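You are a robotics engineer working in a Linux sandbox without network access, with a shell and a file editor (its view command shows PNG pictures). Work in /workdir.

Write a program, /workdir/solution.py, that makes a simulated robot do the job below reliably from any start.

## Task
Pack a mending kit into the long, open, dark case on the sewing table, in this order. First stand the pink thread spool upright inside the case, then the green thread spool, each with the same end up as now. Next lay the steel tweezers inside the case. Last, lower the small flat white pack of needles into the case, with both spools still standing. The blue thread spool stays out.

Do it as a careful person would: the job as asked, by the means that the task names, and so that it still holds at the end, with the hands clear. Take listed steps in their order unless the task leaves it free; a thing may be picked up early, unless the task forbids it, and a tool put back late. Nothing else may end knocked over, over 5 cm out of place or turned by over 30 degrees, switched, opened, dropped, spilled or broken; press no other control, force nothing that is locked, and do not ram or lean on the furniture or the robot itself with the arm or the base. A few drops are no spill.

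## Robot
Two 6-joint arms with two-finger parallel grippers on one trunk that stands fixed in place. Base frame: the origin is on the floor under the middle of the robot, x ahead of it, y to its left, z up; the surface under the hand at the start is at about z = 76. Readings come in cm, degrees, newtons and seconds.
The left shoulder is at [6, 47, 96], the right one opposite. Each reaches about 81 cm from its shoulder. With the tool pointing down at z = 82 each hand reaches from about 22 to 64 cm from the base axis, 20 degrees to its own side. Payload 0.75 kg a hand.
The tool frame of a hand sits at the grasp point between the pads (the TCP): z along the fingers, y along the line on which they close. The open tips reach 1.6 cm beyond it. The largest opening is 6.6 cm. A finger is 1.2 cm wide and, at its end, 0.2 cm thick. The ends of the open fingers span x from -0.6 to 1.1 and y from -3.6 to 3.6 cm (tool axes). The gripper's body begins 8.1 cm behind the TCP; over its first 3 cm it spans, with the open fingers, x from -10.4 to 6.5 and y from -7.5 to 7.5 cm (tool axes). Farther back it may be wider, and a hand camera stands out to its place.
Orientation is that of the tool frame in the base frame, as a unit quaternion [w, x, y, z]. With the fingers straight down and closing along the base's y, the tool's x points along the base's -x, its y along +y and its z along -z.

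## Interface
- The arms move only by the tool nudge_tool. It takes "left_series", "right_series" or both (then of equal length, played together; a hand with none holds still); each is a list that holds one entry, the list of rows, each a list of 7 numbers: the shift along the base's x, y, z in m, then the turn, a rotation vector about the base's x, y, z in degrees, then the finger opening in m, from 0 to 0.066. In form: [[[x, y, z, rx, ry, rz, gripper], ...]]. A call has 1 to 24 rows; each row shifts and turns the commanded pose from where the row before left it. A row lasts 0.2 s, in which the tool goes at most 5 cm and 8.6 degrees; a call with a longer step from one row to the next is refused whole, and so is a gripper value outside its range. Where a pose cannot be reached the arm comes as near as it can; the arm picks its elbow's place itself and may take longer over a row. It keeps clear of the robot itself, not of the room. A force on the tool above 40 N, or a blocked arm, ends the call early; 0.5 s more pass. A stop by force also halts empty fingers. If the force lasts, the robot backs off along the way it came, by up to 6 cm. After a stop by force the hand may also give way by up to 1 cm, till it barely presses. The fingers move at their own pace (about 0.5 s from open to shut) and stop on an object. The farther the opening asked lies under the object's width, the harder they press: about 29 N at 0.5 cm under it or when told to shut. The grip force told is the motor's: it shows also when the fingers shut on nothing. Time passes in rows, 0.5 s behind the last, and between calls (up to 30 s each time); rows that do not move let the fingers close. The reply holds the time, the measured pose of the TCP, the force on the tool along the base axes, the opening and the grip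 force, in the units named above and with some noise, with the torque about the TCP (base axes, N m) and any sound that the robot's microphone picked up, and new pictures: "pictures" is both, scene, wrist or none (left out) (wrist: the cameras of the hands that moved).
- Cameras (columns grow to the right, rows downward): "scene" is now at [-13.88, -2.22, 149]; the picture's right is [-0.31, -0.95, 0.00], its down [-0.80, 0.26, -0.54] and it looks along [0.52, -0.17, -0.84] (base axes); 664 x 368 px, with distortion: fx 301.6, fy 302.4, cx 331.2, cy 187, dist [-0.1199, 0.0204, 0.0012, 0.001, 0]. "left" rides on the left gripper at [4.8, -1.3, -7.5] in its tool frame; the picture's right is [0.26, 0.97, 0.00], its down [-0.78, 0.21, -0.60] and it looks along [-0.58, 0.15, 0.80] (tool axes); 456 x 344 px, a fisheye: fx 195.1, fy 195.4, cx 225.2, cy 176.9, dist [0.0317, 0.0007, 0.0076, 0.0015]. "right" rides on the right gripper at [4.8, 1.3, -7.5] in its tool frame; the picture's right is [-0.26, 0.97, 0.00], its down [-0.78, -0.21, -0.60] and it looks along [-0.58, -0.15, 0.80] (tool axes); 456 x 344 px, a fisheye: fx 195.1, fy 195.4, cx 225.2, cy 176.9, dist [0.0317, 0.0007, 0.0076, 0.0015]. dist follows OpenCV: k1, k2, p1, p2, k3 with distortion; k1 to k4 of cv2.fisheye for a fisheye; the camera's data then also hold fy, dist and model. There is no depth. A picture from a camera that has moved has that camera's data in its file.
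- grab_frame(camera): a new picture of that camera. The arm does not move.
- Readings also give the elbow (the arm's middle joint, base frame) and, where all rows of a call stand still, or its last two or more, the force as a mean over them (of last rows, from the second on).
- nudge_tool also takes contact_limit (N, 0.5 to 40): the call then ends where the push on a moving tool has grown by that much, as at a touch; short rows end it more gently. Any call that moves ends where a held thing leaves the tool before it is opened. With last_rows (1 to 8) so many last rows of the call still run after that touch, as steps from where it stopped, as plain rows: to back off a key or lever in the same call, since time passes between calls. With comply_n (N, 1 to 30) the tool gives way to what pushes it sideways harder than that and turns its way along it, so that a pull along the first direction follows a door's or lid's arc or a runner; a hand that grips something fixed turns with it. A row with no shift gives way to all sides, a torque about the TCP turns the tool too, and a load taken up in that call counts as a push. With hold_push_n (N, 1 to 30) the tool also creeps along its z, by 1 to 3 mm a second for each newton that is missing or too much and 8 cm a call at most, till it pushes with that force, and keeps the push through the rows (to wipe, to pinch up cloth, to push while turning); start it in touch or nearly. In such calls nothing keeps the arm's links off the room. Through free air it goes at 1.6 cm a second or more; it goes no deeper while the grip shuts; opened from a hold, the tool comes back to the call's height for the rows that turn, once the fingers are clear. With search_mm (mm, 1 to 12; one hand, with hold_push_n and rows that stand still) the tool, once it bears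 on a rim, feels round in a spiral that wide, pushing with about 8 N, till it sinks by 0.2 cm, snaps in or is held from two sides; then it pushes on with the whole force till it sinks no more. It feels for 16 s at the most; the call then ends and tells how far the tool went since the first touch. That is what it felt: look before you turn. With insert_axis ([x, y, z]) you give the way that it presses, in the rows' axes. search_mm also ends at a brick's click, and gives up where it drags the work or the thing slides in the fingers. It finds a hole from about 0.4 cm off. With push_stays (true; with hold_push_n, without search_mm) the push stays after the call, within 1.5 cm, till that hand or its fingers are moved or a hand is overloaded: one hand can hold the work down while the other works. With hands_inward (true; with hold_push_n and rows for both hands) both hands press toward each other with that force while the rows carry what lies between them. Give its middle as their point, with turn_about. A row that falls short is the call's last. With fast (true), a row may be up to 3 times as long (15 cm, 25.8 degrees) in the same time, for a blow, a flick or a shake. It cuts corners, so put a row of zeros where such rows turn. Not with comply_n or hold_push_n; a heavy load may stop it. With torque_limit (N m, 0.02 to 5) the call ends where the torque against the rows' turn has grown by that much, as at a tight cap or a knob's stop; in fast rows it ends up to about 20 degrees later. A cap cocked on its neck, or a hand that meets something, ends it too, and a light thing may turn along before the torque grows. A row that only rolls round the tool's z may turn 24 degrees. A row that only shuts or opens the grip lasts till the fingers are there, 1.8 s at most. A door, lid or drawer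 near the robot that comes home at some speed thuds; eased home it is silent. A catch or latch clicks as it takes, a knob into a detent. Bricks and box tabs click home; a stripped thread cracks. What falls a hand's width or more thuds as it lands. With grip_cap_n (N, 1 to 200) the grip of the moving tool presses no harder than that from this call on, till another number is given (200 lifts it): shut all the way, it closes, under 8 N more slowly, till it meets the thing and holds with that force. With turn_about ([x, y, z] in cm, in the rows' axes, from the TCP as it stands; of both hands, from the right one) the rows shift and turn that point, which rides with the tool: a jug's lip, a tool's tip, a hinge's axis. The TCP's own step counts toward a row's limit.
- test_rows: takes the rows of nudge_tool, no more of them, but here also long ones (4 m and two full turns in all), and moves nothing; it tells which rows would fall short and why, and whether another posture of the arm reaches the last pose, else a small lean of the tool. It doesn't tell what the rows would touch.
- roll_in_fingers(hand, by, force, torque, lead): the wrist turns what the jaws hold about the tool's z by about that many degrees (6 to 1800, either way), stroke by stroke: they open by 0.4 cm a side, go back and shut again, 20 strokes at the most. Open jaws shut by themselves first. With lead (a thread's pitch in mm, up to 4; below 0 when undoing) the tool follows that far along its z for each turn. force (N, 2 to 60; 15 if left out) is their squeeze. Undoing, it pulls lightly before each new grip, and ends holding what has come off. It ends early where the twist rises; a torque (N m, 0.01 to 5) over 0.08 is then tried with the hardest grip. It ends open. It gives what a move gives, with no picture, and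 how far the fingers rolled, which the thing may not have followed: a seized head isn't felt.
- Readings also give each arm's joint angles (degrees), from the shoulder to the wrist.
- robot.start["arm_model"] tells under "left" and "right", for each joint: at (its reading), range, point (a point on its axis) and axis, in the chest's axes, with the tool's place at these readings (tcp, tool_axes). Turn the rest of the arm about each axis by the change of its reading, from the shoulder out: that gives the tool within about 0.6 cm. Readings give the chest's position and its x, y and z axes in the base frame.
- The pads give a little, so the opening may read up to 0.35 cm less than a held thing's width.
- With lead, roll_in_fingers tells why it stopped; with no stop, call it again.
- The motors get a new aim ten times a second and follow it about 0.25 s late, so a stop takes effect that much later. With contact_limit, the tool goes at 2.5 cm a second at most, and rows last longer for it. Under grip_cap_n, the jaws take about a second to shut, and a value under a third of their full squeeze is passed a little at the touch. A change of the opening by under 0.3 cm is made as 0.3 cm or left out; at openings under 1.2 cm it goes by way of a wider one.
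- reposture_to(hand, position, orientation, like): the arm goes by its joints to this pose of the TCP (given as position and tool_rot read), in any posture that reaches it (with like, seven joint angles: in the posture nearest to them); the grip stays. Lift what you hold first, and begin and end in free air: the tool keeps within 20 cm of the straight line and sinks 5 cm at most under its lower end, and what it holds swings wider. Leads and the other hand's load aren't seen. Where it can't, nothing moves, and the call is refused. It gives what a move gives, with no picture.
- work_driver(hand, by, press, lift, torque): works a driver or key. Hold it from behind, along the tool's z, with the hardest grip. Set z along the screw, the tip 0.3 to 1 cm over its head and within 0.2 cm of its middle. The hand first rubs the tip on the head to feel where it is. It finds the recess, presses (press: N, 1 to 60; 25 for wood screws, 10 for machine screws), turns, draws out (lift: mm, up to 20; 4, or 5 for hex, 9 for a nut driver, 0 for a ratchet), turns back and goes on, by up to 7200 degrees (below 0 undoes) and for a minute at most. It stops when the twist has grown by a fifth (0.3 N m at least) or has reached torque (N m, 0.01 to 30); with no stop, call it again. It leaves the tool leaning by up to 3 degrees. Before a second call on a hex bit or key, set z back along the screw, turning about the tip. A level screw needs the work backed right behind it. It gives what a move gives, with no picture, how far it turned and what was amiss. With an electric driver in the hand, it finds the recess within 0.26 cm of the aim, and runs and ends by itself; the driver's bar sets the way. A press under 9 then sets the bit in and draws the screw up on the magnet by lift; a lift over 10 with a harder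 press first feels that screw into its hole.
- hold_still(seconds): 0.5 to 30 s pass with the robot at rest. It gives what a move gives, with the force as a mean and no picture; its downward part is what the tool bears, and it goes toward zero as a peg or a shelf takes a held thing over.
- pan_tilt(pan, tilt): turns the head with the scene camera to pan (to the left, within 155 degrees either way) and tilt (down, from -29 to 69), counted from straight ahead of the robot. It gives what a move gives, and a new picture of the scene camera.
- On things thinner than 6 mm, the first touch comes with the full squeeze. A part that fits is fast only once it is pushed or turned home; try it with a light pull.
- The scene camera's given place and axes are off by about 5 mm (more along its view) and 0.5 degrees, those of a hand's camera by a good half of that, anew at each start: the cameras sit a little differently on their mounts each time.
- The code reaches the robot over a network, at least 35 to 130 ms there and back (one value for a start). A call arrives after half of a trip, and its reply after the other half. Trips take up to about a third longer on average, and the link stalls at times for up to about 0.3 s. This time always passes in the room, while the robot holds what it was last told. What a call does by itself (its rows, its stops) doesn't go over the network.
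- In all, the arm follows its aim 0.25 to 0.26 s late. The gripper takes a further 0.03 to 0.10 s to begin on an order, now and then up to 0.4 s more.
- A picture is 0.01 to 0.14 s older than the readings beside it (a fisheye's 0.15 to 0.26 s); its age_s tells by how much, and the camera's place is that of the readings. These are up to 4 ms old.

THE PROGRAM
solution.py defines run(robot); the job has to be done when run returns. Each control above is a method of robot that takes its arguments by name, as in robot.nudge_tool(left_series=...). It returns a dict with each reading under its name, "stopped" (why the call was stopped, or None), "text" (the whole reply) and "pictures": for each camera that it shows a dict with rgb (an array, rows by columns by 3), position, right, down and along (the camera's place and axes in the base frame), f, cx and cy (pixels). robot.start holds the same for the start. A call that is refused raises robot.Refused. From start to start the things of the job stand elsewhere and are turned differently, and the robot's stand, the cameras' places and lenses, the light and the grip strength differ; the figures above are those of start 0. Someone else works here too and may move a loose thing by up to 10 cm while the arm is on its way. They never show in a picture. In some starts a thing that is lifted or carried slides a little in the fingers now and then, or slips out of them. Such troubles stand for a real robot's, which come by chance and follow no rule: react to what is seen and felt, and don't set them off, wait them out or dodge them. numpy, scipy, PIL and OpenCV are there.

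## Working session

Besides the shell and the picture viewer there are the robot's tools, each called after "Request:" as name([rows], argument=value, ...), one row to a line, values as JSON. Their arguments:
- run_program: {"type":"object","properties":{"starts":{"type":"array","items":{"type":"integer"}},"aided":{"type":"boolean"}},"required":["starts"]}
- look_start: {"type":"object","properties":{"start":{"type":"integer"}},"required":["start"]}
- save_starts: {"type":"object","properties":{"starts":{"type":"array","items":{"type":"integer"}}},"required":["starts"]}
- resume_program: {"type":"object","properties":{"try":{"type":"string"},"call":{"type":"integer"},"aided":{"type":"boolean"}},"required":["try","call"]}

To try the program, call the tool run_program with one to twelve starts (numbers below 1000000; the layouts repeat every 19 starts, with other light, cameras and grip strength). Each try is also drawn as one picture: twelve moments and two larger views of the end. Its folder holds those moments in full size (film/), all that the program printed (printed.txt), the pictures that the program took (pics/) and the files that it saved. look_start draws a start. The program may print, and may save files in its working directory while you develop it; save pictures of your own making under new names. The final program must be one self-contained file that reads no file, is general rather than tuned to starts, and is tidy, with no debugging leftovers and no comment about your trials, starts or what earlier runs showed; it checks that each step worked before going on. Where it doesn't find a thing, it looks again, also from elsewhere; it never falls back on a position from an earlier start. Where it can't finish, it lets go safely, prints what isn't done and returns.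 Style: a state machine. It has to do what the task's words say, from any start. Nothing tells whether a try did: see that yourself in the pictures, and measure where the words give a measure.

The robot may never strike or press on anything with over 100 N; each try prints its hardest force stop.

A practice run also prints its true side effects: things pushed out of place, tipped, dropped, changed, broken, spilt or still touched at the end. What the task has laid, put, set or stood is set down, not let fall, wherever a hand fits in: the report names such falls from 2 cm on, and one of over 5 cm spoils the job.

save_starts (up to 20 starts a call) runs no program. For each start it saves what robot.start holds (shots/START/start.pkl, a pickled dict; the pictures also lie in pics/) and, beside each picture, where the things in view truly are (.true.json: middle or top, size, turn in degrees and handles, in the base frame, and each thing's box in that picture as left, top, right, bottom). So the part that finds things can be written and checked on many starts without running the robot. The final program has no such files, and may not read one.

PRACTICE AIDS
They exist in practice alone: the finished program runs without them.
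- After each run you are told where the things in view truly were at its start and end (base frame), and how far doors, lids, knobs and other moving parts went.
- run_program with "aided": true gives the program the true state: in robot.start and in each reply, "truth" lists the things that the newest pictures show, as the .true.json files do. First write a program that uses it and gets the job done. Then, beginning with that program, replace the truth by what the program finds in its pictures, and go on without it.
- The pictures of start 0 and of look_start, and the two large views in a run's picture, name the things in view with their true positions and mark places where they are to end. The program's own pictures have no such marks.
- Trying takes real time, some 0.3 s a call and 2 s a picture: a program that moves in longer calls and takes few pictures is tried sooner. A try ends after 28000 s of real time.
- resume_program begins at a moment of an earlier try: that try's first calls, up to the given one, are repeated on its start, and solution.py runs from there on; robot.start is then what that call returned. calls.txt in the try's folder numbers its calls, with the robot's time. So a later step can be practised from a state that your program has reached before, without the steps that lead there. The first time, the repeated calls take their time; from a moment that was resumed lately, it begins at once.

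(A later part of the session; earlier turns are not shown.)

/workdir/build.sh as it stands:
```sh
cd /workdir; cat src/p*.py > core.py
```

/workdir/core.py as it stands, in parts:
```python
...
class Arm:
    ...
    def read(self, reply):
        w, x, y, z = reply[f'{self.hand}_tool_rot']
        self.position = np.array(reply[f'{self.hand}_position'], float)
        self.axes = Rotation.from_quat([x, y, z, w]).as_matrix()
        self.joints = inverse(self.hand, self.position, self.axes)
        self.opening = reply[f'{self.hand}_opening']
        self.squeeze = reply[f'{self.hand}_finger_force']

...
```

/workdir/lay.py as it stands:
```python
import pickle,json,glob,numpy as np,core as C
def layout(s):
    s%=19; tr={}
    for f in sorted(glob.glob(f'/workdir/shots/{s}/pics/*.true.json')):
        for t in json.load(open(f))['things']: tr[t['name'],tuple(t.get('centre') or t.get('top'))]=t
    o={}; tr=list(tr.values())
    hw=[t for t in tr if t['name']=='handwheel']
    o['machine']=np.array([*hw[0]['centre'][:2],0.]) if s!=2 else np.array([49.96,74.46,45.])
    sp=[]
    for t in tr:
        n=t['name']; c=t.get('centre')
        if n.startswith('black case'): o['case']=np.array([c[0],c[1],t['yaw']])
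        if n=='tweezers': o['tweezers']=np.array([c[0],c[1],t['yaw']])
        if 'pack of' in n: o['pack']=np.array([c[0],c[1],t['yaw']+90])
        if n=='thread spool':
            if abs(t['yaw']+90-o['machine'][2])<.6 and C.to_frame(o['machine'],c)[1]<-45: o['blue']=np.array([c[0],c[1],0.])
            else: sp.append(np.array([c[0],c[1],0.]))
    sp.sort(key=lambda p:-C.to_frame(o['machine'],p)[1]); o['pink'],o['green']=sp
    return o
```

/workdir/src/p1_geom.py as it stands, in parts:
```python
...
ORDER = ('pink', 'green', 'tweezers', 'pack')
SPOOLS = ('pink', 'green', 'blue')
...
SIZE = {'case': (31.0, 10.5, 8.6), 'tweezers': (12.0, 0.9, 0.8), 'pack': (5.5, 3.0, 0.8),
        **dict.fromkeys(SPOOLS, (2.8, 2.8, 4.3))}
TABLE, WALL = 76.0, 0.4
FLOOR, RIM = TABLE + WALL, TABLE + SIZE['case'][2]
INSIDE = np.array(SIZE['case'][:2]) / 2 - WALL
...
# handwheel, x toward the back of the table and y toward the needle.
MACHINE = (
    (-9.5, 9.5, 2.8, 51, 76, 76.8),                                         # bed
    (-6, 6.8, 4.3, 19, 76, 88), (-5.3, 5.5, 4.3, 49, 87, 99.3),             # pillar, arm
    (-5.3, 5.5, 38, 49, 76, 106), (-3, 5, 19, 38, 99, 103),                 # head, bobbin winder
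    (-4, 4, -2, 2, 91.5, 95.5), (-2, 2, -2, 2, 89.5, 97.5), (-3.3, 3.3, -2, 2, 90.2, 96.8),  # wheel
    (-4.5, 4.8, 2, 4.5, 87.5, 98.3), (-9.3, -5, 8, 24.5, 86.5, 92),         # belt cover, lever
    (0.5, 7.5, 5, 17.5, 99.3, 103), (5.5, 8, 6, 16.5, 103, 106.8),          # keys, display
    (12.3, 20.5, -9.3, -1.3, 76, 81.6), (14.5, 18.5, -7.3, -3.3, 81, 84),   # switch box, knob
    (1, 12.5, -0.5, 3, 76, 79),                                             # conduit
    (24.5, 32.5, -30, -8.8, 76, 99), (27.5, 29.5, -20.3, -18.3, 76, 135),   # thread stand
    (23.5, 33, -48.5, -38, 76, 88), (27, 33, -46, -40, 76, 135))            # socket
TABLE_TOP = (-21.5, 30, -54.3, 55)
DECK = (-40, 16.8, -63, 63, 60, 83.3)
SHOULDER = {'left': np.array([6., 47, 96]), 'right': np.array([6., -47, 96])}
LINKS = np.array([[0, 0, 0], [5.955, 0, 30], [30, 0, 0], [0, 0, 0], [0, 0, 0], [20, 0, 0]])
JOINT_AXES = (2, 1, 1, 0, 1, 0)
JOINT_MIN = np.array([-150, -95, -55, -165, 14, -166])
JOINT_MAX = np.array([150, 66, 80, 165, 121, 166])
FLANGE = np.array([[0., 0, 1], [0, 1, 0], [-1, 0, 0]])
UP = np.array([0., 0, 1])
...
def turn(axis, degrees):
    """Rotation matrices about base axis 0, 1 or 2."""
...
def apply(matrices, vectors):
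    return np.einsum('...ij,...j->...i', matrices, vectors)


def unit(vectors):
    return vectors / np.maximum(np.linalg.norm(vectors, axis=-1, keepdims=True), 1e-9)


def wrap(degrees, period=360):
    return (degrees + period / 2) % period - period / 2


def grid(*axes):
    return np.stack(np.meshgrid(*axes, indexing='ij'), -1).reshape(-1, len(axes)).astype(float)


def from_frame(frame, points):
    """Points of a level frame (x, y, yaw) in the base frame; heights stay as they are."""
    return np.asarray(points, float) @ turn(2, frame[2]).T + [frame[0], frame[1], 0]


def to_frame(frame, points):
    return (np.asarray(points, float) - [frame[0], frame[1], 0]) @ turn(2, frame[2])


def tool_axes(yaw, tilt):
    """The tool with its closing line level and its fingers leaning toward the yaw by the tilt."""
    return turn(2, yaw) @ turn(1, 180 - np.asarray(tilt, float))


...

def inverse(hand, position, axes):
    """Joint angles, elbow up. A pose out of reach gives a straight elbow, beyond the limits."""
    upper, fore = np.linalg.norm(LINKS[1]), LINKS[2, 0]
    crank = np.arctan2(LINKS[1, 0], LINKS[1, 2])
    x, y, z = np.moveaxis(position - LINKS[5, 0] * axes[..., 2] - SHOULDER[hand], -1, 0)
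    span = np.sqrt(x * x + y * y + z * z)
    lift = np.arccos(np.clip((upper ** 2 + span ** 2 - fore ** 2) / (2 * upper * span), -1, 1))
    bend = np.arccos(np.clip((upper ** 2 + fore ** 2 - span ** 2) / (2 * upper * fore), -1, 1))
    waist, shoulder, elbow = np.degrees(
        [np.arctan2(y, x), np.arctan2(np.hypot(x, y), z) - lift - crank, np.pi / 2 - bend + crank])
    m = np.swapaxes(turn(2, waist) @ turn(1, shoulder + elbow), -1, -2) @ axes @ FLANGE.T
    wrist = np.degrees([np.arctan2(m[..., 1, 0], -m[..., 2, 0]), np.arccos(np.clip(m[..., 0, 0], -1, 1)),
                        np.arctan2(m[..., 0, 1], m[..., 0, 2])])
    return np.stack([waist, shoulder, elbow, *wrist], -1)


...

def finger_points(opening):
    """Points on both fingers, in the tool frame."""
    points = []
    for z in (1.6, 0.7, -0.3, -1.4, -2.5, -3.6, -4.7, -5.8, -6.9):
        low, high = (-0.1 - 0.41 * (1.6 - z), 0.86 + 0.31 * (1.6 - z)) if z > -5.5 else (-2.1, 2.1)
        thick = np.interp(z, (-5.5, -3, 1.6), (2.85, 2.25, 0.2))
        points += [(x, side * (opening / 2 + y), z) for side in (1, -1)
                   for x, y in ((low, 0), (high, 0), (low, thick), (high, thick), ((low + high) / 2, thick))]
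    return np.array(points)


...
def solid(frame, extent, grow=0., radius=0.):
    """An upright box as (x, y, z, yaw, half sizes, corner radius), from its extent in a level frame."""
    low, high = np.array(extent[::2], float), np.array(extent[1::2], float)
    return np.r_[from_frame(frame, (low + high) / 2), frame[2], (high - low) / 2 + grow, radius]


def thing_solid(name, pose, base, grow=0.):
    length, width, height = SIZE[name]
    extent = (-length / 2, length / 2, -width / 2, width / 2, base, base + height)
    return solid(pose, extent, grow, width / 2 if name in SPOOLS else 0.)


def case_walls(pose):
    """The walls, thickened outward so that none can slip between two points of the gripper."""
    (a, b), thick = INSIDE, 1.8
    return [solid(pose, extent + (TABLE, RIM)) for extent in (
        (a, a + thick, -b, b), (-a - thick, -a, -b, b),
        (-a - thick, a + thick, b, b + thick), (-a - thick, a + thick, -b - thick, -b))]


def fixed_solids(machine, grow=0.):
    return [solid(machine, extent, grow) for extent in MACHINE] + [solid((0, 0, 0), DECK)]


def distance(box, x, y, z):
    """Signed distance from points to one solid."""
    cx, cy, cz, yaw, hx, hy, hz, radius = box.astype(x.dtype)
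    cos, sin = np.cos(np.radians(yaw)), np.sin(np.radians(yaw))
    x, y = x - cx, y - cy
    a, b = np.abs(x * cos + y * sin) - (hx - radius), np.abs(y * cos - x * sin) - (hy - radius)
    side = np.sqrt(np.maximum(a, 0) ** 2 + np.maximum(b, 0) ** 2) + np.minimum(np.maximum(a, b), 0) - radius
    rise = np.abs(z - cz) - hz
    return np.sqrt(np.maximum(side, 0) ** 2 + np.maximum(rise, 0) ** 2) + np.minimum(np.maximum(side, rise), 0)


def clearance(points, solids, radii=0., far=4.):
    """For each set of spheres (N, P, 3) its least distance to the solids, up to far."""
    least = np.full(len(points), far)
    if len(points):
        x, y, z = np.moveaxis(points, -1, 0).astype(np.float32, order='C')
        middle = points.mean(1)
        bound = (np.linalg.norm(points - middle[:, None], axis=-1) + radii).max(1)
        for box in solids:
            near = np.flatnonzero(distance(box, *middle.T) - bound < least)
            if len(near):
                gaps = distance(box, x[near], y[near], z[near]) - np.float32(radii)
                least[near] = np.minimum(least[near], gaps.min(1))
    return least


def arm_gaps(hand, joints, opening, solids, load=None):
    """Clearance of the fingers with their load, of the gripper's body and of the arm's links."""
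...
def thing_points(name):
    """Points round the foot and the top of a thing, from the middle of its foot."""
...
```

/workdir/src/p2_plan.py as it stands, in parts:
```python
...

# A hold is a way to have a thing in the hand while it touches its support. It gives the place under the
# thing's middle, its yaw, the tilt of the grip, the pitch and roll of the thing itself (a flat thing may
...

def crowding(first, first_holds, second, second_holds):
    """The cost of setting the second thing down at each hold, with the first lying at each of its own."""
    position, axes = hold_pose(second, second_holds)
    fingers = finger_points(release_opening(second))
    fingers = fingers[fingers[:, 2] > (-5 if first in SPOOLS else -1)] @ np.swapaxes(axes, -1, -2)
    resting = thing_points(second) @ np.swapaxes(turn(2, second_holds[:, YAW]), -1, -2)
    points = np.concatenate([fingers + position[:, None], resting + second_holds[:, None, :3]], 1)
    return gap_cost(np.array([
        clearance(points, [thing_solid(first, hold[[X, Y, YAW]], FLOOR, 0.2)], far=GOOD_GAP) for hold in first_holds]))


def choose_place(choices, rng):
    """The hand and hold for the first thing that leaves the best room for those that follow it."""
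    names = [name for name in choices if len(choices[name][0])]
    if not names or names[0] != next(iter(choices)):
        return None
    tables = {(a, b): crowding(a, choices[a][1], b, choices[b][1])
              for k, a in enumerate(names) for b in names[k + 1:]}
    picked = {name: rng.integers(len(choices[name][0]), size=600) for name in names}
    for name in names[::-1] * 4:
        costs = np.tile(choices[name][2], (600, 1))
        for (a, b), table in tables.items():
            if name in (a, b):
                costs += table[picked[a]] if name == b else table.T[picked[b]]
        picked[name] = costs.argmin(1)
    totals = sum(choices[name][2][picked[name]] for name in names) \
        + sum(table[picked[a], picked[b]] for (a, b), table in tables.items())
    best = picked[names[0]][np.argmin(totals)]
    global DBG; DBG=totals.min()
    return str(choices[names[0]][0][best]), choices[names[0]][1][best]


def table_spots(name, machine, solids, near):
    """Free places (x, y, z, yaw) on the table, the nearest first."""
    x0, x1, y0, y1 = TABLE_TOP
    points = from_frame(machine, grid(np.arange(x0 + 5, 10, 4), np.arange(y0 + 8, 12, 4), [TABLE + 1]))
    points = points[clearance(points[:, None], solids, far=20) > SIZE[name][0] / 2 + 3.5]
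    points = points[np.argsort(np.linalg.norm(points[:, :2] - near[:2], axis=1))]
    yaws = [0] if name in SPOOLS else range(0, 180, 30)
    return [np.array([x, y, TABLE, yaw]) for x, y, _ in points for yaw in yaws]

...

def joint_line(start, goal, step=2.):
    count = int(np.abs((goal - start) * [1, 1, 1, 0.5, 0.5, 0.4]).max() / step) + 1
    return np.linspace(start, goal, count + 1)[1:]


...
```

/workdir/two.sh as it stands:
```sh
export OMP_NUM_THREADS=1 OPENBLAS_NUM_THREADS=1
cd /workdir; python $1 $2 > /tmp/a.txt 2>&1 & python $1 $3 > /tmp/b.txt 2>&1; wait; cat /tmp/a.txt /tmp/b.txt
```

View /workdir/v/a.png

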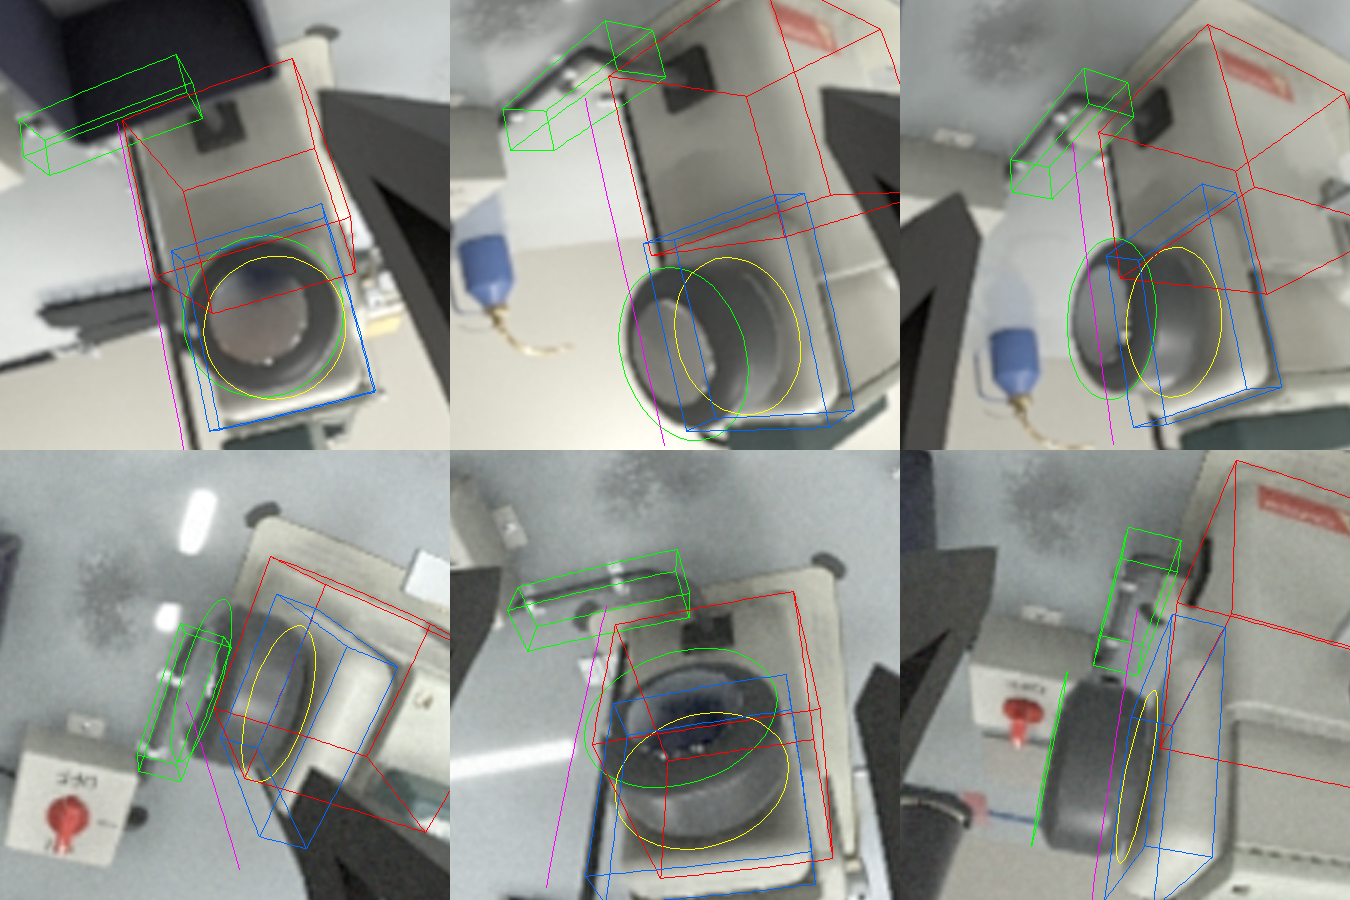

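```bash
cd /workdir; python - <<'EOF'
s=open('src/p1_geom.py').read()
a=s.index("MACHINE = ("); b=s.index("TABLE_TOP =")
s=s[:a]+'''MACHINE = (
    (-9.3, 9.3, 2.8, 51, 76, 76.8),                                         # bed
    (-5.5, 6.6, 4.2, 19, 76, 88), (-5.3, 6.6, 4.2, 49, 87, 99.3),           # pillar, arm
    (-5.3, 5.5, 38, 49, 76, 106), (-3, 5, 19, 38, 99, 103),                 # head, bobbin winder
    (-4.4, 4.6, 2.2, 4.5, 88, 98.3), (-9.3, -5, 8, 24.5, 86.5, 92),         # belt cover, lever
    (0.5, 7.5, 5, 17.5, 99.3, 103), (5.5, 8, 6, 16.5, 103, 106.8),          # keys, display
    (12.3, 20.5, -9.3, -1.3, 76, 81.6), (14.5, 18.5, -7.3, -3.3, 81, 84),   # switch box, knob
    (1, 12.5, -0.2, 3, 76, 78.5), (5, 7.2, 2.2, 4.5, 76, 100),              # rod, cable
    (24.5, 32.5, -30, -8.8, 76, 99), (27.5, 29.5, -20.3, -18.3, 76, 135),   # thread stand
    (23.5, 33, -48.5, -38, 76, 88), (27, 33, -46, -40, 76, 135))            # socket
WHEEL = ((-4, 4, -0.9, 2.2, 89.5, 97.5), (-3.5, 3.5, -1.75, 0, 90, 97))
'''+s[b:]
s=s.replace("JOINT_MIN = np.array([-150, -95, -55, -165, 14, -166])","JOINT_MIN = np.array([-150, -95, -55, -165, -100, -168])").replace("[150, 66, 80, 165, 121, 166]","[150, 66, 80, 165, 121, 168]")
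s=s.replace('''def inverse(hand, position, axes):
    """Joint angles, elbow up. A pose out of reach gives a straight elbow, beyond the limits."""''','''def inverse(hand, position, axes, like=None):
    """Joint angles with the elbow up, and the wrist nearest to like, or else least rolled.

    A pose out of reach gives a straight elbow, which lies beyond the limits.
    """''')
a=s.index("    wrist = np.degrees([np.arctan2(m"); b=s.index("def finger_points")
s=s[:a]+'''    roll, bend, twist = np.degrees([np.arctan2(m[..., 1, 0], -m[..., 2, 0]), np.arccos(np.clip(m[..., 0, 0], -1, 1)),
                                    np.arctan2(m[..., 0, 1], m[..., 0, 2])])
    near_roll, near_twist = (0, 0) if like is None else (like[..., 3], like[..., 5])
    flip = np.abs(wrap(roll - near_roll)) > (100 if like is None else 90)
    return np.stack([waist, shoulder, elbow, near_roll + wrap(roll + 180 * flip - near_roll),
                     np.where(flip, -bend, bend), near_twist + wrap(twist + 180 * flip - near_twist)], -1)


def within_limits(joints):
    """True where all joints are in range and the wrist is not nearly straight."""
    return np.all((joints >= JOINT_MIN) & (joints <= JOINT_MAX), axis=-1) & (np.abs(joints[..., 4]) > 14)


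'''+s[b:]
s=s.replace('''    """An upright box as (x, y, z, yaw, half sizes, corner radius), from its extent in a level frame."""''','''    """A box as (x, y, z, yaw, half sizes, radius), from its extent in a level frame.

    A positive radius rounds its upright edges, a negative one those along its y.
    """''')
s=s.replace('''    return [solid(machine, extent, grow) for extent in MACHINE] + [solid((0, 0, 0), DECK)]''','''    wheel = [solid(machine, extent, grow, extent[0] - grow) for extent in WHEEL]
    return [solid(machine, extent, grow) for extent in MACHINE] + wheel + [solid((0, 0, 0), DECK)]''')
a=s.index("    x, y = x - cx, y - cy"); b=s.index("def clearance")
s=s[:a]+'''    x, y = x - cx, y - cy
    a, b, rise = np.abs(x * cos + y * sin) - hx, np.abs(y * cos - x * sin) - hy, np.abs(z - cz) - hz
    if radius < 0:
        b, rise, radius = rise, b, -radius
    return corner_distance(corner_distance(a + radius, b + radius) - radius, rise)


def corner_distance(a, b):
    return np.sqrt(np.maximum(a, 0) ** 2 + np.maximum(b, 0) ** 2) + np.minimum(np.maximum(a, b), 0)


'''+s[b:]
open('src/p1_geom.py','w').write(s)

s=open('src/p2_plan.py').read()
a=s.index("# A hold is"); b=s.index("def crowding")
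new='''# A hold is a way to have a thing in the hand at its support: the place under the thing's middle, its yaw,
# the tilt of the grip, and the pitch and roll of the thing itself (it may touch with one edge only).
# Then comes the way out: its first leg leans from straight up toward the tool's own axis, and its second
# leg has a slope along the base's x and y.
X, Y, Z, YAW, TILT, PITCH, ROLL, LEAN, OUT_X, OUT_Y = range(10)
TILTS = np.arange(-55., 66, 5)
NEAR, HOVER = 3.5, 10.5
EASY_SPAN = 57.5
MIN_GAP, GOOD_GAP = 0.3, 1.3
REGRASP_COST, UNFIT = 12., 100.


def pick_opening(name):
    return SIZE[name][1] + 1.9


def release_opening(name):
    return SIZE[name][1] + (1.2 if name in SPOOLS else 0.8)


def foot_in_tool(name, tilt):
    """Where the middle of a thing's foot lies in the tool frame, when it is gripped at that tilt."""
    up = tool_axes(0, tilt)[..., 2, :]
    if name in SPOOLS:
        return np.array([0.4, 0, 0.6]) - 2.9 * up
    return np.array([0.4, 0, 1.6]) - (0.1 + 0.5 * np.abs(up[..., :1])) * up


def load_points(name, tilt, foot=None):
    """A gripped thing's points in the tool frame."""
    foot = foot_in_tool(name, tilt) if foot is None else foot
    return thing_points(name) @ tool_axes(0, tilt) + foot[..., None, :]


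def rise(name, holds):
    """How high the middle of a thing stays when its lowest edge, or a fingertip, is down."""
    slopes = np.abs(np.sin(np.radians(holds[..., [PITCH, ROLL]])))
    return slopes @ [SIZE[name][0] / 2, release_opening(name) / 2]


def hold_pose(name, hand, holds, back=0., foot=None):
    """The tool's position and axes at a hold, or so far back on the way out of it."""
    axes = turn(2, holds[..., YAW]) @ turn(0, holds[..., ROLL]) @ tool_axes(0, holds[..., TILT] + holds[..., PITCH])
    foot = foot_in_tool(name, holds[..., TILT]) if foot is None else foot
    position = holds[..., :3] + rise(name, holds)[..., None] * UP - apply(axes, foot)
    if back == 0:
        return position, axes
    lean = holds[..., LEAN, None]
    way = min(back, NEAR) * unit((1 - lean) * UP - lean * axes[..., 2]) \\
        + max(back - NEAR, 0) * unit(holds[..., [OUT_X, OUT_Y, X]] * [1, 1, 0] + UP)
    # Where the way out would stretch the arm further, the tool leans toward the shoulder instead.
    wrist = position - LINKS[5, 0] * axes[..., 2] - SHOULDER[hand]
    excess = np.linalg.norm(wrist + way, axis=-1) - np.maximum(np.linalg.norm(wrist, axis=-1), EASY_SPAN)
    sway = unit(np.cross(axes[..., 2], wrist + way)) * np.clip(excess, 0, 3)[..., None] / 18
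    return position + way, Rotation.from_rotvec(sway).as_matrix() @ axes if sway.size else axes


def gap_cost(gaps):
    return 5 * np.maximum(GOOD_GAP - gaps, 0) ** 2 + (gaps < MIN_GAP) * UNFIT * (1 + MIN_GAP - gaps)


def hold_costs(name, hand, holds, opening, solids, foot=None):
    """How awkward each hold is with its way out: UNFIT or more if it collides, infinite if hopeless."""
    down = inverse(hand, *hold_pose(name, hand, holds, 0, foot))
    joints = np.stack([down] + [inverse(hand, *hold_pose(name, hand, holds, back, foot), down)
                                for back in (NEAR / 2, NEAR, (NEAR + HOVER) / 2, HOVER)])
    smooth = np.abs(np.diff(joints, axis=0)).max((0, 2)) < 30
    alive = np.flatnonzero(within_limits(joints).all(0) & smooth)
    gaps = np.full((len(holds), 3), 4.)
    for step in joints:
        load = load_points(name, holds[alive, TILT], foot)
        gaps[alive] = np.minimum(gaps[alive], arm_gaps(hand, step[alive], opening, solids, load))
        alive = alive[gaps[alive].min(1) > -1.2]
    posture = (np.maximum(-36 - joints[..., 2].min(0), 0) / 12) ** 2 \\
        + (np.maximum(35 - np.abs(joints[..., 4]).min(0), 0) / 14) ** 2 + 2 * (down[:, 4] < 0) \\
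        + (down[:, 3] / 90) ** 2 + (down[:, 5] / 200) ** 2 + (holds[:, TILT] / (40 if name in SPOOLS else 30)) ** 2
    detour = 0.2 * holds[:, LEAN] + 0.5 * np.hypot(holds[:, OUT_X], holds[:, OUT_Y])
    fall = rise(name, holds) + np.maximum(holds[:, Z] - FLOOR, 0)
    roughness = (6 if name in SPOOLS else 2) * fall + 3 * fall ** 2 + 2 * np.maximum(holds[:, Z] - FLOOR, 0) \\
        + np.where(fall > 3.2, np.inf, 15 * (fall > 1.6))
    costs = np.full(len(holds), np.inf)
    costs[alive] = (posture + detour + roughness + gap_cost(gaps).sum(1))[alive]
    return costs


def evolve(judge, seeds, steps, cell, rounds, rng, keep=130):
    """Improve holds by random steps, keeping the best of each cell. Returns those that fit, and their costs."""
    def thin(pool):
        pool = pool[np.argsort(pool[:, -1])]
        pool = pool[np.sort(np.unique(np.round(pool[:, :-1] / cell), axis=0, return_index=True)[1])]
        return pool[np.argsort(pool[:, -1] - rng.exponential(2, len(pool)))[:keep]]

    def judged(holds):
        holds[:, YAW] %= 360
        holds[:, LEAN] = np.clip(holds[:, LEAN], 0, 1.3)
        rows = np.column_stack(judge(holds))
        return rows[np.isfinite(rows[:, -1])]

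    pool = thin(judged(seeds))
    for spread in np.geomspace(1, 0.2, rounds):
        if len(pool):
            parents = pool[(len(pool) * rng.random(400) ** 1.5).astype(int), :-1]
            shifts = rng.normal(size=parents.shape) * steps * spread * (rng.random(parents.shape) < 0.7)
            pool = thin(np.vstack([pool, judged(parents + shifts)]))
    pool = pool[pool[:, -1] < UNFIT]
    return pool[:, :-1], pool[:, -1]


def snap(values, choices):
    """For each value the index of the nearest choice."""
    return np.abs(values[:, None] - choices).argmin(1)


def table_holds(name, hand, spot, solids, rng, tilts=TILTS, foot=None, rounds=8):
    """For a thing at (x, y, z, yaw): the cheapest hold at each tilt, as {tilt: (cost, hold)}."""
    def judge(holds):
        holds[:, TILT] = tilts[snap(holds[:, TILT], tilts)]
        return holds, hold_costs(name, hand, holds, pick_opening(name), solids, foot)

    is_spool = name in SPOOLS
    yaws = np.arange(0, 360, 15) if is_spool else spot[3] + np.array([0, 180])
    seeds = grid(*spot[:3, None], yaws, tilts, [0], [0], [0, 1], [0], [0])
    if not rounds or judge(seeds)[1].min() < 1:
        rounds = 0
    else:
        detours = seeds[rng.integers(len(seeds), size=1500)]
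        detours[:, OUT_X:] = rng.normal(0, 1.2, (1500, 2))
        seeds = np.vstack([seeds, detours])
    steps = np.array([0, 0, 0, 10 * is_spool, 6, 0, 4 * is_spool, 0.4, 0.8, 0.8])
    cell = np.array([np.inf] * 3 + [45, 5] + [np.inf] * 5)
    holds, costs = evolve(judge, seeds, steps, cell, rounds, rng)
    return {holds[k, TILT]: (costs[k], holds[k]) for k in np.argsort(-costs)}


def case_holds(name, hand, case, solids, grip_costs, rng, foot=None):
    """A varied choice of holds that set a thing down in the case, with their costs."""
    tilts, base_costs = np.array(list(grip_costs)), np.array(list(grip_costs.values()))

    def judge(holds):
        holds[:, Z] = np.maximum(holds[:, Z], FLOOR)
        holds[:, TILT] = tilts[snap(holds[:, TILT], tilts)]
        footprint = thing_points(name) @ np.swapaxes(turn(2, holds[:, YAW]), -1, -2) + holds[:, None, :3]
        holds = holds[np.all(np.abs(to_frame(case, footprint)[..., :2]) < INSIDE - 0.5, axis=(1, 2))]
        holds = holds[within_limits(inverse(hand, *hold_pose(name, hand, holds, 0, foot)))][:600]
        costs = hold_costs(name, hand, holds, release_opening(name), solids, foot)
        return holds, costs + base_costs[snap(holds[:, TILT], tilts)]

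    slant = {'tweezers': (0.7, 8, 2), 'pack': (0.7, 10, 9)}.get(name, (0, 0, 0))
    steps = np.array([1.5, 1.5, slant[0], 14, 7, *slant[1:], 0, 0, 0])
    count = 15000
    seeds = rng.normal(size=(count, 10)) * steps * [0, 0, 1, 0, 3, 1, 1, 0, 0, 0]
    places = rng.uniform(-1, 1, (count, 3)) * [INSIDE[0], INSIDE[1] * (1 if name in SPOOLS else 0.6), 0]
    seeds[:, :3] += from_frame(case, places) + FLOOR * UP
    seeds[:, YAW] = rng.uniform(0, 360, count)
    cell = np.array([1.4, 1.4, 1.5, 60] + [np.inf] * 6)
    return evolve(judge, seeds, steps, cell, 5 if name in SPOOLS else 9, rng)


'''
s=s[:a]+new+s[b:]
a=s.index("def crowding"); b=s.index("def joint_line")
new='''def crowding(first, first_holds, second, second_holds):
    """The cost of setting the second thing down at each hold, with the first lying at each of its own."""
    position, axes = hold_pose(second, None, second_holds)
    fingers = finger_points(release_opening(second))
    fingers = fingers[fingers[:, 2] > (-5 if first in SPOOLS else -1)] @ np.swapaxes(axes, -1, -2)
    resting = thing_points(second) @ np.swapaxes(turn(2, second_holds[:, YAW]), -1, -2)
    points = np.concatenate([fingers + position[:, None], resting + second_holds[:, None, :3]], 1)
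    return gap_cost(np.array([
        clearance(points, [thing_solid(first, hold[[X, Y, YAW]], FLOOR, 0.15)], far=GOOD_GAP)
        for hold in first_holds]))


def choose_place(choices, rng):
    """Of {name: (holds, costs)}, in the order of packing: which hold of the first leaves the best room."""
    names = [name for name in choices if len(choices[name][1])]
    tables = {(a, b): crowding(a, choices[a][0], b, choices[b][0])
              for k, a in enumerate(names) for b in names[k + 1:]}
    picked = {name: rng.integers(len(choices[name][1]), size=800) for name in names}
    for name in names[::-1] * 4:
        costs = np.tile(choices[name][1], (800, 1))
        for (a, b), table in tables.items():
            if name in (a, b):
                costs += table[picked[a]] if name == b else table.T[picked[b]]
        picked[name] = costs.argmin(1)
    totals = sum(choices[name][1][picked[name]] for name in names) \\
        + sum(table[picked[a], picked[b]] for (a, b), table in tables.items())
    global DBG; DBG=totals.min()
    return picked[names[0]][np.argmin(totals)]


def table_spots(name, machine, solids, near):
    """Free places (x, y, z, yaw) on the table, the nearest first."""
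    x0, x1, y0, y1 = TABLE_TOP
    points = from_frame(machine, grid(np.arange(x0 + 5, 10, 4), np.arange(y0 + 8, 12, 4), [TABLE + 1]))
    points = points[clearance(points[:, None], solids, far=20) > SIZE[name][0] / 2 + 2.5]
    points = points[np.argsort(np.linalg.norm(points[:, :2] - near[:2], axis=1))]
    yaws = [0] if name in SPOOLS else range(0, 180, 30)
    return [np.array([x, y, TABLE, yaw]) for x, y, _ in points for yaw in yaws]


def plan_regrasp(name, grips, wanted, spots, solids, rng, foot=None):
    """Which of the grips {(hand, tilt): cost} to use, and the hold at which to put the thing down again,
    so that it can be taken with the wanted grip."""
    best, tried = (np.inf, None, None), 0
    for spot in spots:
        again = table_holds(name, wanted[0], spot, solids, rng, np.array([wanted[1]]), rounds=0)
        for hand in {hand for hand, _ in grips if again}:
            tilts = np.array([tilt for other, tilt in grips if other == hand])
            for tilt, (cost, hold) in table_holds(name, hand, spot, solids, rng, tilts, foot, 0).items():
                cost += grips[hand, tilt] + again[wanted[1]][0] + 0.05 * tried
                best = min(best, (cost, (hand, tilt), hold), key=lambda entry: entry[0])
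        tried += np.isfinite(best[0])
        if tried > (10 if name in SPOOLS else 30):
            break
    return best[1:]


'''
s=s[:a]+new+s[b:]
open('src/p2_plan.py','w').write(s)
EOF
cat > tplan.py <<'EOF'
import sys,time,numpy as np,core as C
from lay import layout
np.set_printoptions(precision=1,suppress=True,linewidth=170,sign=' ')
def one(L,rng,verbose=True):
    L=dict(L); placed={}; out=[]
    fixed=C.fixed_solids(L['machine'],0.3)
    for i,name in enumerate(C.ORDER):
        t0=time.time(); choices={}; G={}; hands={}
        def table(skip): return fixed+[C.thing_solid(n,L[n],C.TABLE,.1) for n in L if n not in skip and n!='machine' and n not in placed]
        for k,n in enumerate(C.ORDER[i:]):
            G[n]={(h,t):v for h in C.HANDS for t,v in C.table_holds(n,h,np.array([*L[n][:2],C.TABLE,L[n][2]]),table(C.ORDER[i:i+k+1]),rng).items()}
            m=min([g[0] for g in G[n].values()]+[50])
            R=[C.case_holds(n,h,L['case'],fixed+C.case_walls(L['case'])+[C.thing_solid(p,placed[p],C.FLOOR,.15) for p in placed],{t:min(G[n].get((h,t),[np.inf])[0]-m,C.REGRASP_COST) for t in C.TILTS},rng) for h in C.HANDS]
            choices[n]=np.vstack([r[0] for r in R]),np.concatenate([r[1] for r in R]); hands[n]=['left']*len(R[0][1])+['right']*len(R[1][1])
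        if not hands[name]: out.append(f'{name}: NO PLACE'); continue
        k=C.choose_place(choices,rng); hand=hands[name][k]; hold=choices[name][0][k]
        g=G[name].get((hand,hold[C.TILT])); s=''
        if not G[name]: s='NO GRIP'
        elif g is None or g[0]>C.REGRASP_COST+min(x[0] for x in G[name].values()):
            grip,put=C.plan_regrasp(name,{a:b[0] for a,b in G[name].items()},(hand,hold[C.TILT]),C.table_spots(name,L['machine'],table([name]),L[name]),table([name]),rng)
            s=f'RE {grip[0][0]}{grip[1]:.0f} g{G[name][grip][0]:.0f}' if grip else 'NO REGRASP'
        else: s=f'g{g[0]:.0f}'
        uv=C.to_frame(L['case'],hold[:3])
        out.append(f'{name[:2]} {hand[0]}{hold[C.TILT]:.0f} ({uv[0]:.0f},{uv[1]:.0f},{C.wrap(hold[3]-L["case"][2],180):.0f},{C.rise(name,hold)+hold[2]-C.FLOOR:.1f}) c{choices[name][1][k]:.0f} {s}'+(f' [{C.DBG:.0f} {time.time()-t0:.0f}s]' if i==0 else ''))
        placed[name]=hold[[0,1,3]]
    return ' | '.join(out)
if __name__=='__main__':
    for s in map(int,sys.argv[1:]): print(s,one(layout(s),np.random.default_rng(0)),flush=True)
EOF
sh build.sh; bash two.sh tplan.py "0 1 2 3 4 5 6 7 8 9" "10 11 12 13 14 15 16 17 18"
```

```text
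0 pi l-5 (-2,2,89,0.0) c1 g0 [7 11s] | gr r-15 (-1,-2,-77,0.0) c2 g0 | tw l0 (8,0,-0,0.2) c2 g0 | pa r-5 (-10,0,-89,0.2) c1 g1
1 pi r-15 (-9,2,-87,0.0) c1 g0 [9 5s] | gr r-15 (-9,-2,81,0.0) c2 g0 | tw r20 (7,-0,1,0.6) c6 g1 | pa r-5 (-3,-0,89,0.3) c1 g0
2 pi l10 (-10,-1,-89,0.0) c17 RE l-15 g12 [132 4s] | gr l-20 (-10,3,-88,0.0) c5 g1 | tw l50 (-2,1,-1,2.0) c45 g4 | pa l25 (-3,0,87,1.6) c23 g1
3 pi l-15 (1,2,-81,0.0) c1 g0 [10 7s] | gr r-15 (2,-2,-83,0.0) c1 g0 | tw l10 (-7,0,-2,0.2) c4 g0 | pa r0 (9,1,-84,0.2) c1 g0
4 pi r-20 (2,2,87,0.0) c2 g1 [13 6s] | gr r-5 (3,-2,-87,0.0) c2 g0 | tw l-5 (-8,0,3,0.7) c7 g0 | pa r-5 (9,0,-85,0.2) c2 g0
5 pi l-25 (-4,2,84,0.0) c4 g4 [33 6s] | gr r-25 (3,3,-72,0.0) c4 g1 | tw l-15 (-8,-0,-6,0.5) c6 g0 | pa l-20 (-9,1,-82,1.3) c15 g1
6 pi r-15 (-9,2,89,0.0) c2 g1 [10 10s] | gr r-15 (-10,-2,81,0.0) c1 g0 | tw l-10 (8,0,1,0.3) c4 g1 | pa r0 (-1,1,86,0.4) c2 g0
7 pi l-20 (-3,2,79,0.0) c2 g0 [8 9s] | gr r5 (3,-0,-84,0.0) c0 g0 | tw l0 (-8,-0,-9,0.1) c3 g0 | pa r-5 (10,-0,87,0.3) c2 g0
8 pi r-30 (4,2,-86,0.0) c6 g1 [38 5s] | gr l-25 (-3,2,83,0.0) c4 g1 | tw l-5 (-8,-0,-9,0.8) c18 NO GRIP | pa r-15 (9,0,90,0.6) c9 g1
9 pi r-25 (5,3,-72,0.0) c17 RE l-20 g2 [67 4s] | gr l-25 (-9,1,90,0.0) c4 g1 | tw r-20 (8,-0,3,0.8) c20 RE l0 g0 | pa r0 (9,-0,-87,1.4) c16 g0
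10 pi l-20 (-7,2,84,0.0) c1 g0 [31 5s] | gr r-25 (4,2,-89,0.0) c2 g0 | tw r-5 (8,-0,9,0.5) c7 g0 | pa r-10 (9,-1,-88,1.1) c14 g0
11 pi r-5 (9,-1,-84,0.0) c12 RE l-15 g1 [26 10s] | gr r-15 (8,3,-90,0.0) c2 g0 | tw l-20 (-8,1,12,0.8) c10 g0 | pa r-5 (1,-0,-89,0.2) c2 g0
12 pi l-25 (-7,2,-85,0.0) c7 g9 [26 10s] | gr r-25 (3,-2,77,0.0) c4 g1 | tw l-10 (-3,-0,7,0.5) c4 g1 | pa r-5 (10,-1,-90,0.5) c5 g0
13 pi l-10 (9,1,82,0.0) c0 g8 [22 11s] | gr r-25 (-5,-3,-81,0.0) c3 g0 | tw r-5 (-8,0,1,0.2) c16 NO GRIP | pa l-5 (2,-0,89,0.0) c1 g0
14 pi r-25 (1,3,-89,0.0) c3 g1 [26 8s] | gr r-10 (9,2,-89,0.0) c2 g0 | tw r30 (-5,1,-16,0.7) c14 g1 | pa r15 (5,-1,88,0.7) c6 g0
15 pi r-15 (-9,-2,78,0.0) c2 g1 [10 9s] | gr r-10 (-9,2,-89,0.0) c0 g0 | tw l-15 (8,-0,2,0.5) c6 g0 | pa r-5 (-3,-0,87,0.2) c2 g0
16 pi l-30 (-4,2,89,0.0) c4 g1 [14 5s] | gr r-20 (2,2,-76,0.0) c1 g0 | tw l-5 (-8,-0,-2,0.4) c6 g0 | pa r-5 (9,0,86,0.1) c1 g0
17 pi r-10 (-9,2,-89,0.0) c1 g0 [6 7s] | gr r10 (-9,-2,90,0.0) c1 g0 | tw l0 (8,-0,-4,0.2) c2 g0 | pa r-5 (-2,-1,82,0.1) c1 g0
18 pi r-20 (-2,-2,88,0.0) c13 RE l-15 g0 [25 5s] | gr r-30 (5,-2,86,0.0) c5 g1 | tw l-10 (8,0,-2,0.3) c6 g0 | pa r0 (-9,-0,88,0.4) c3 g0
```

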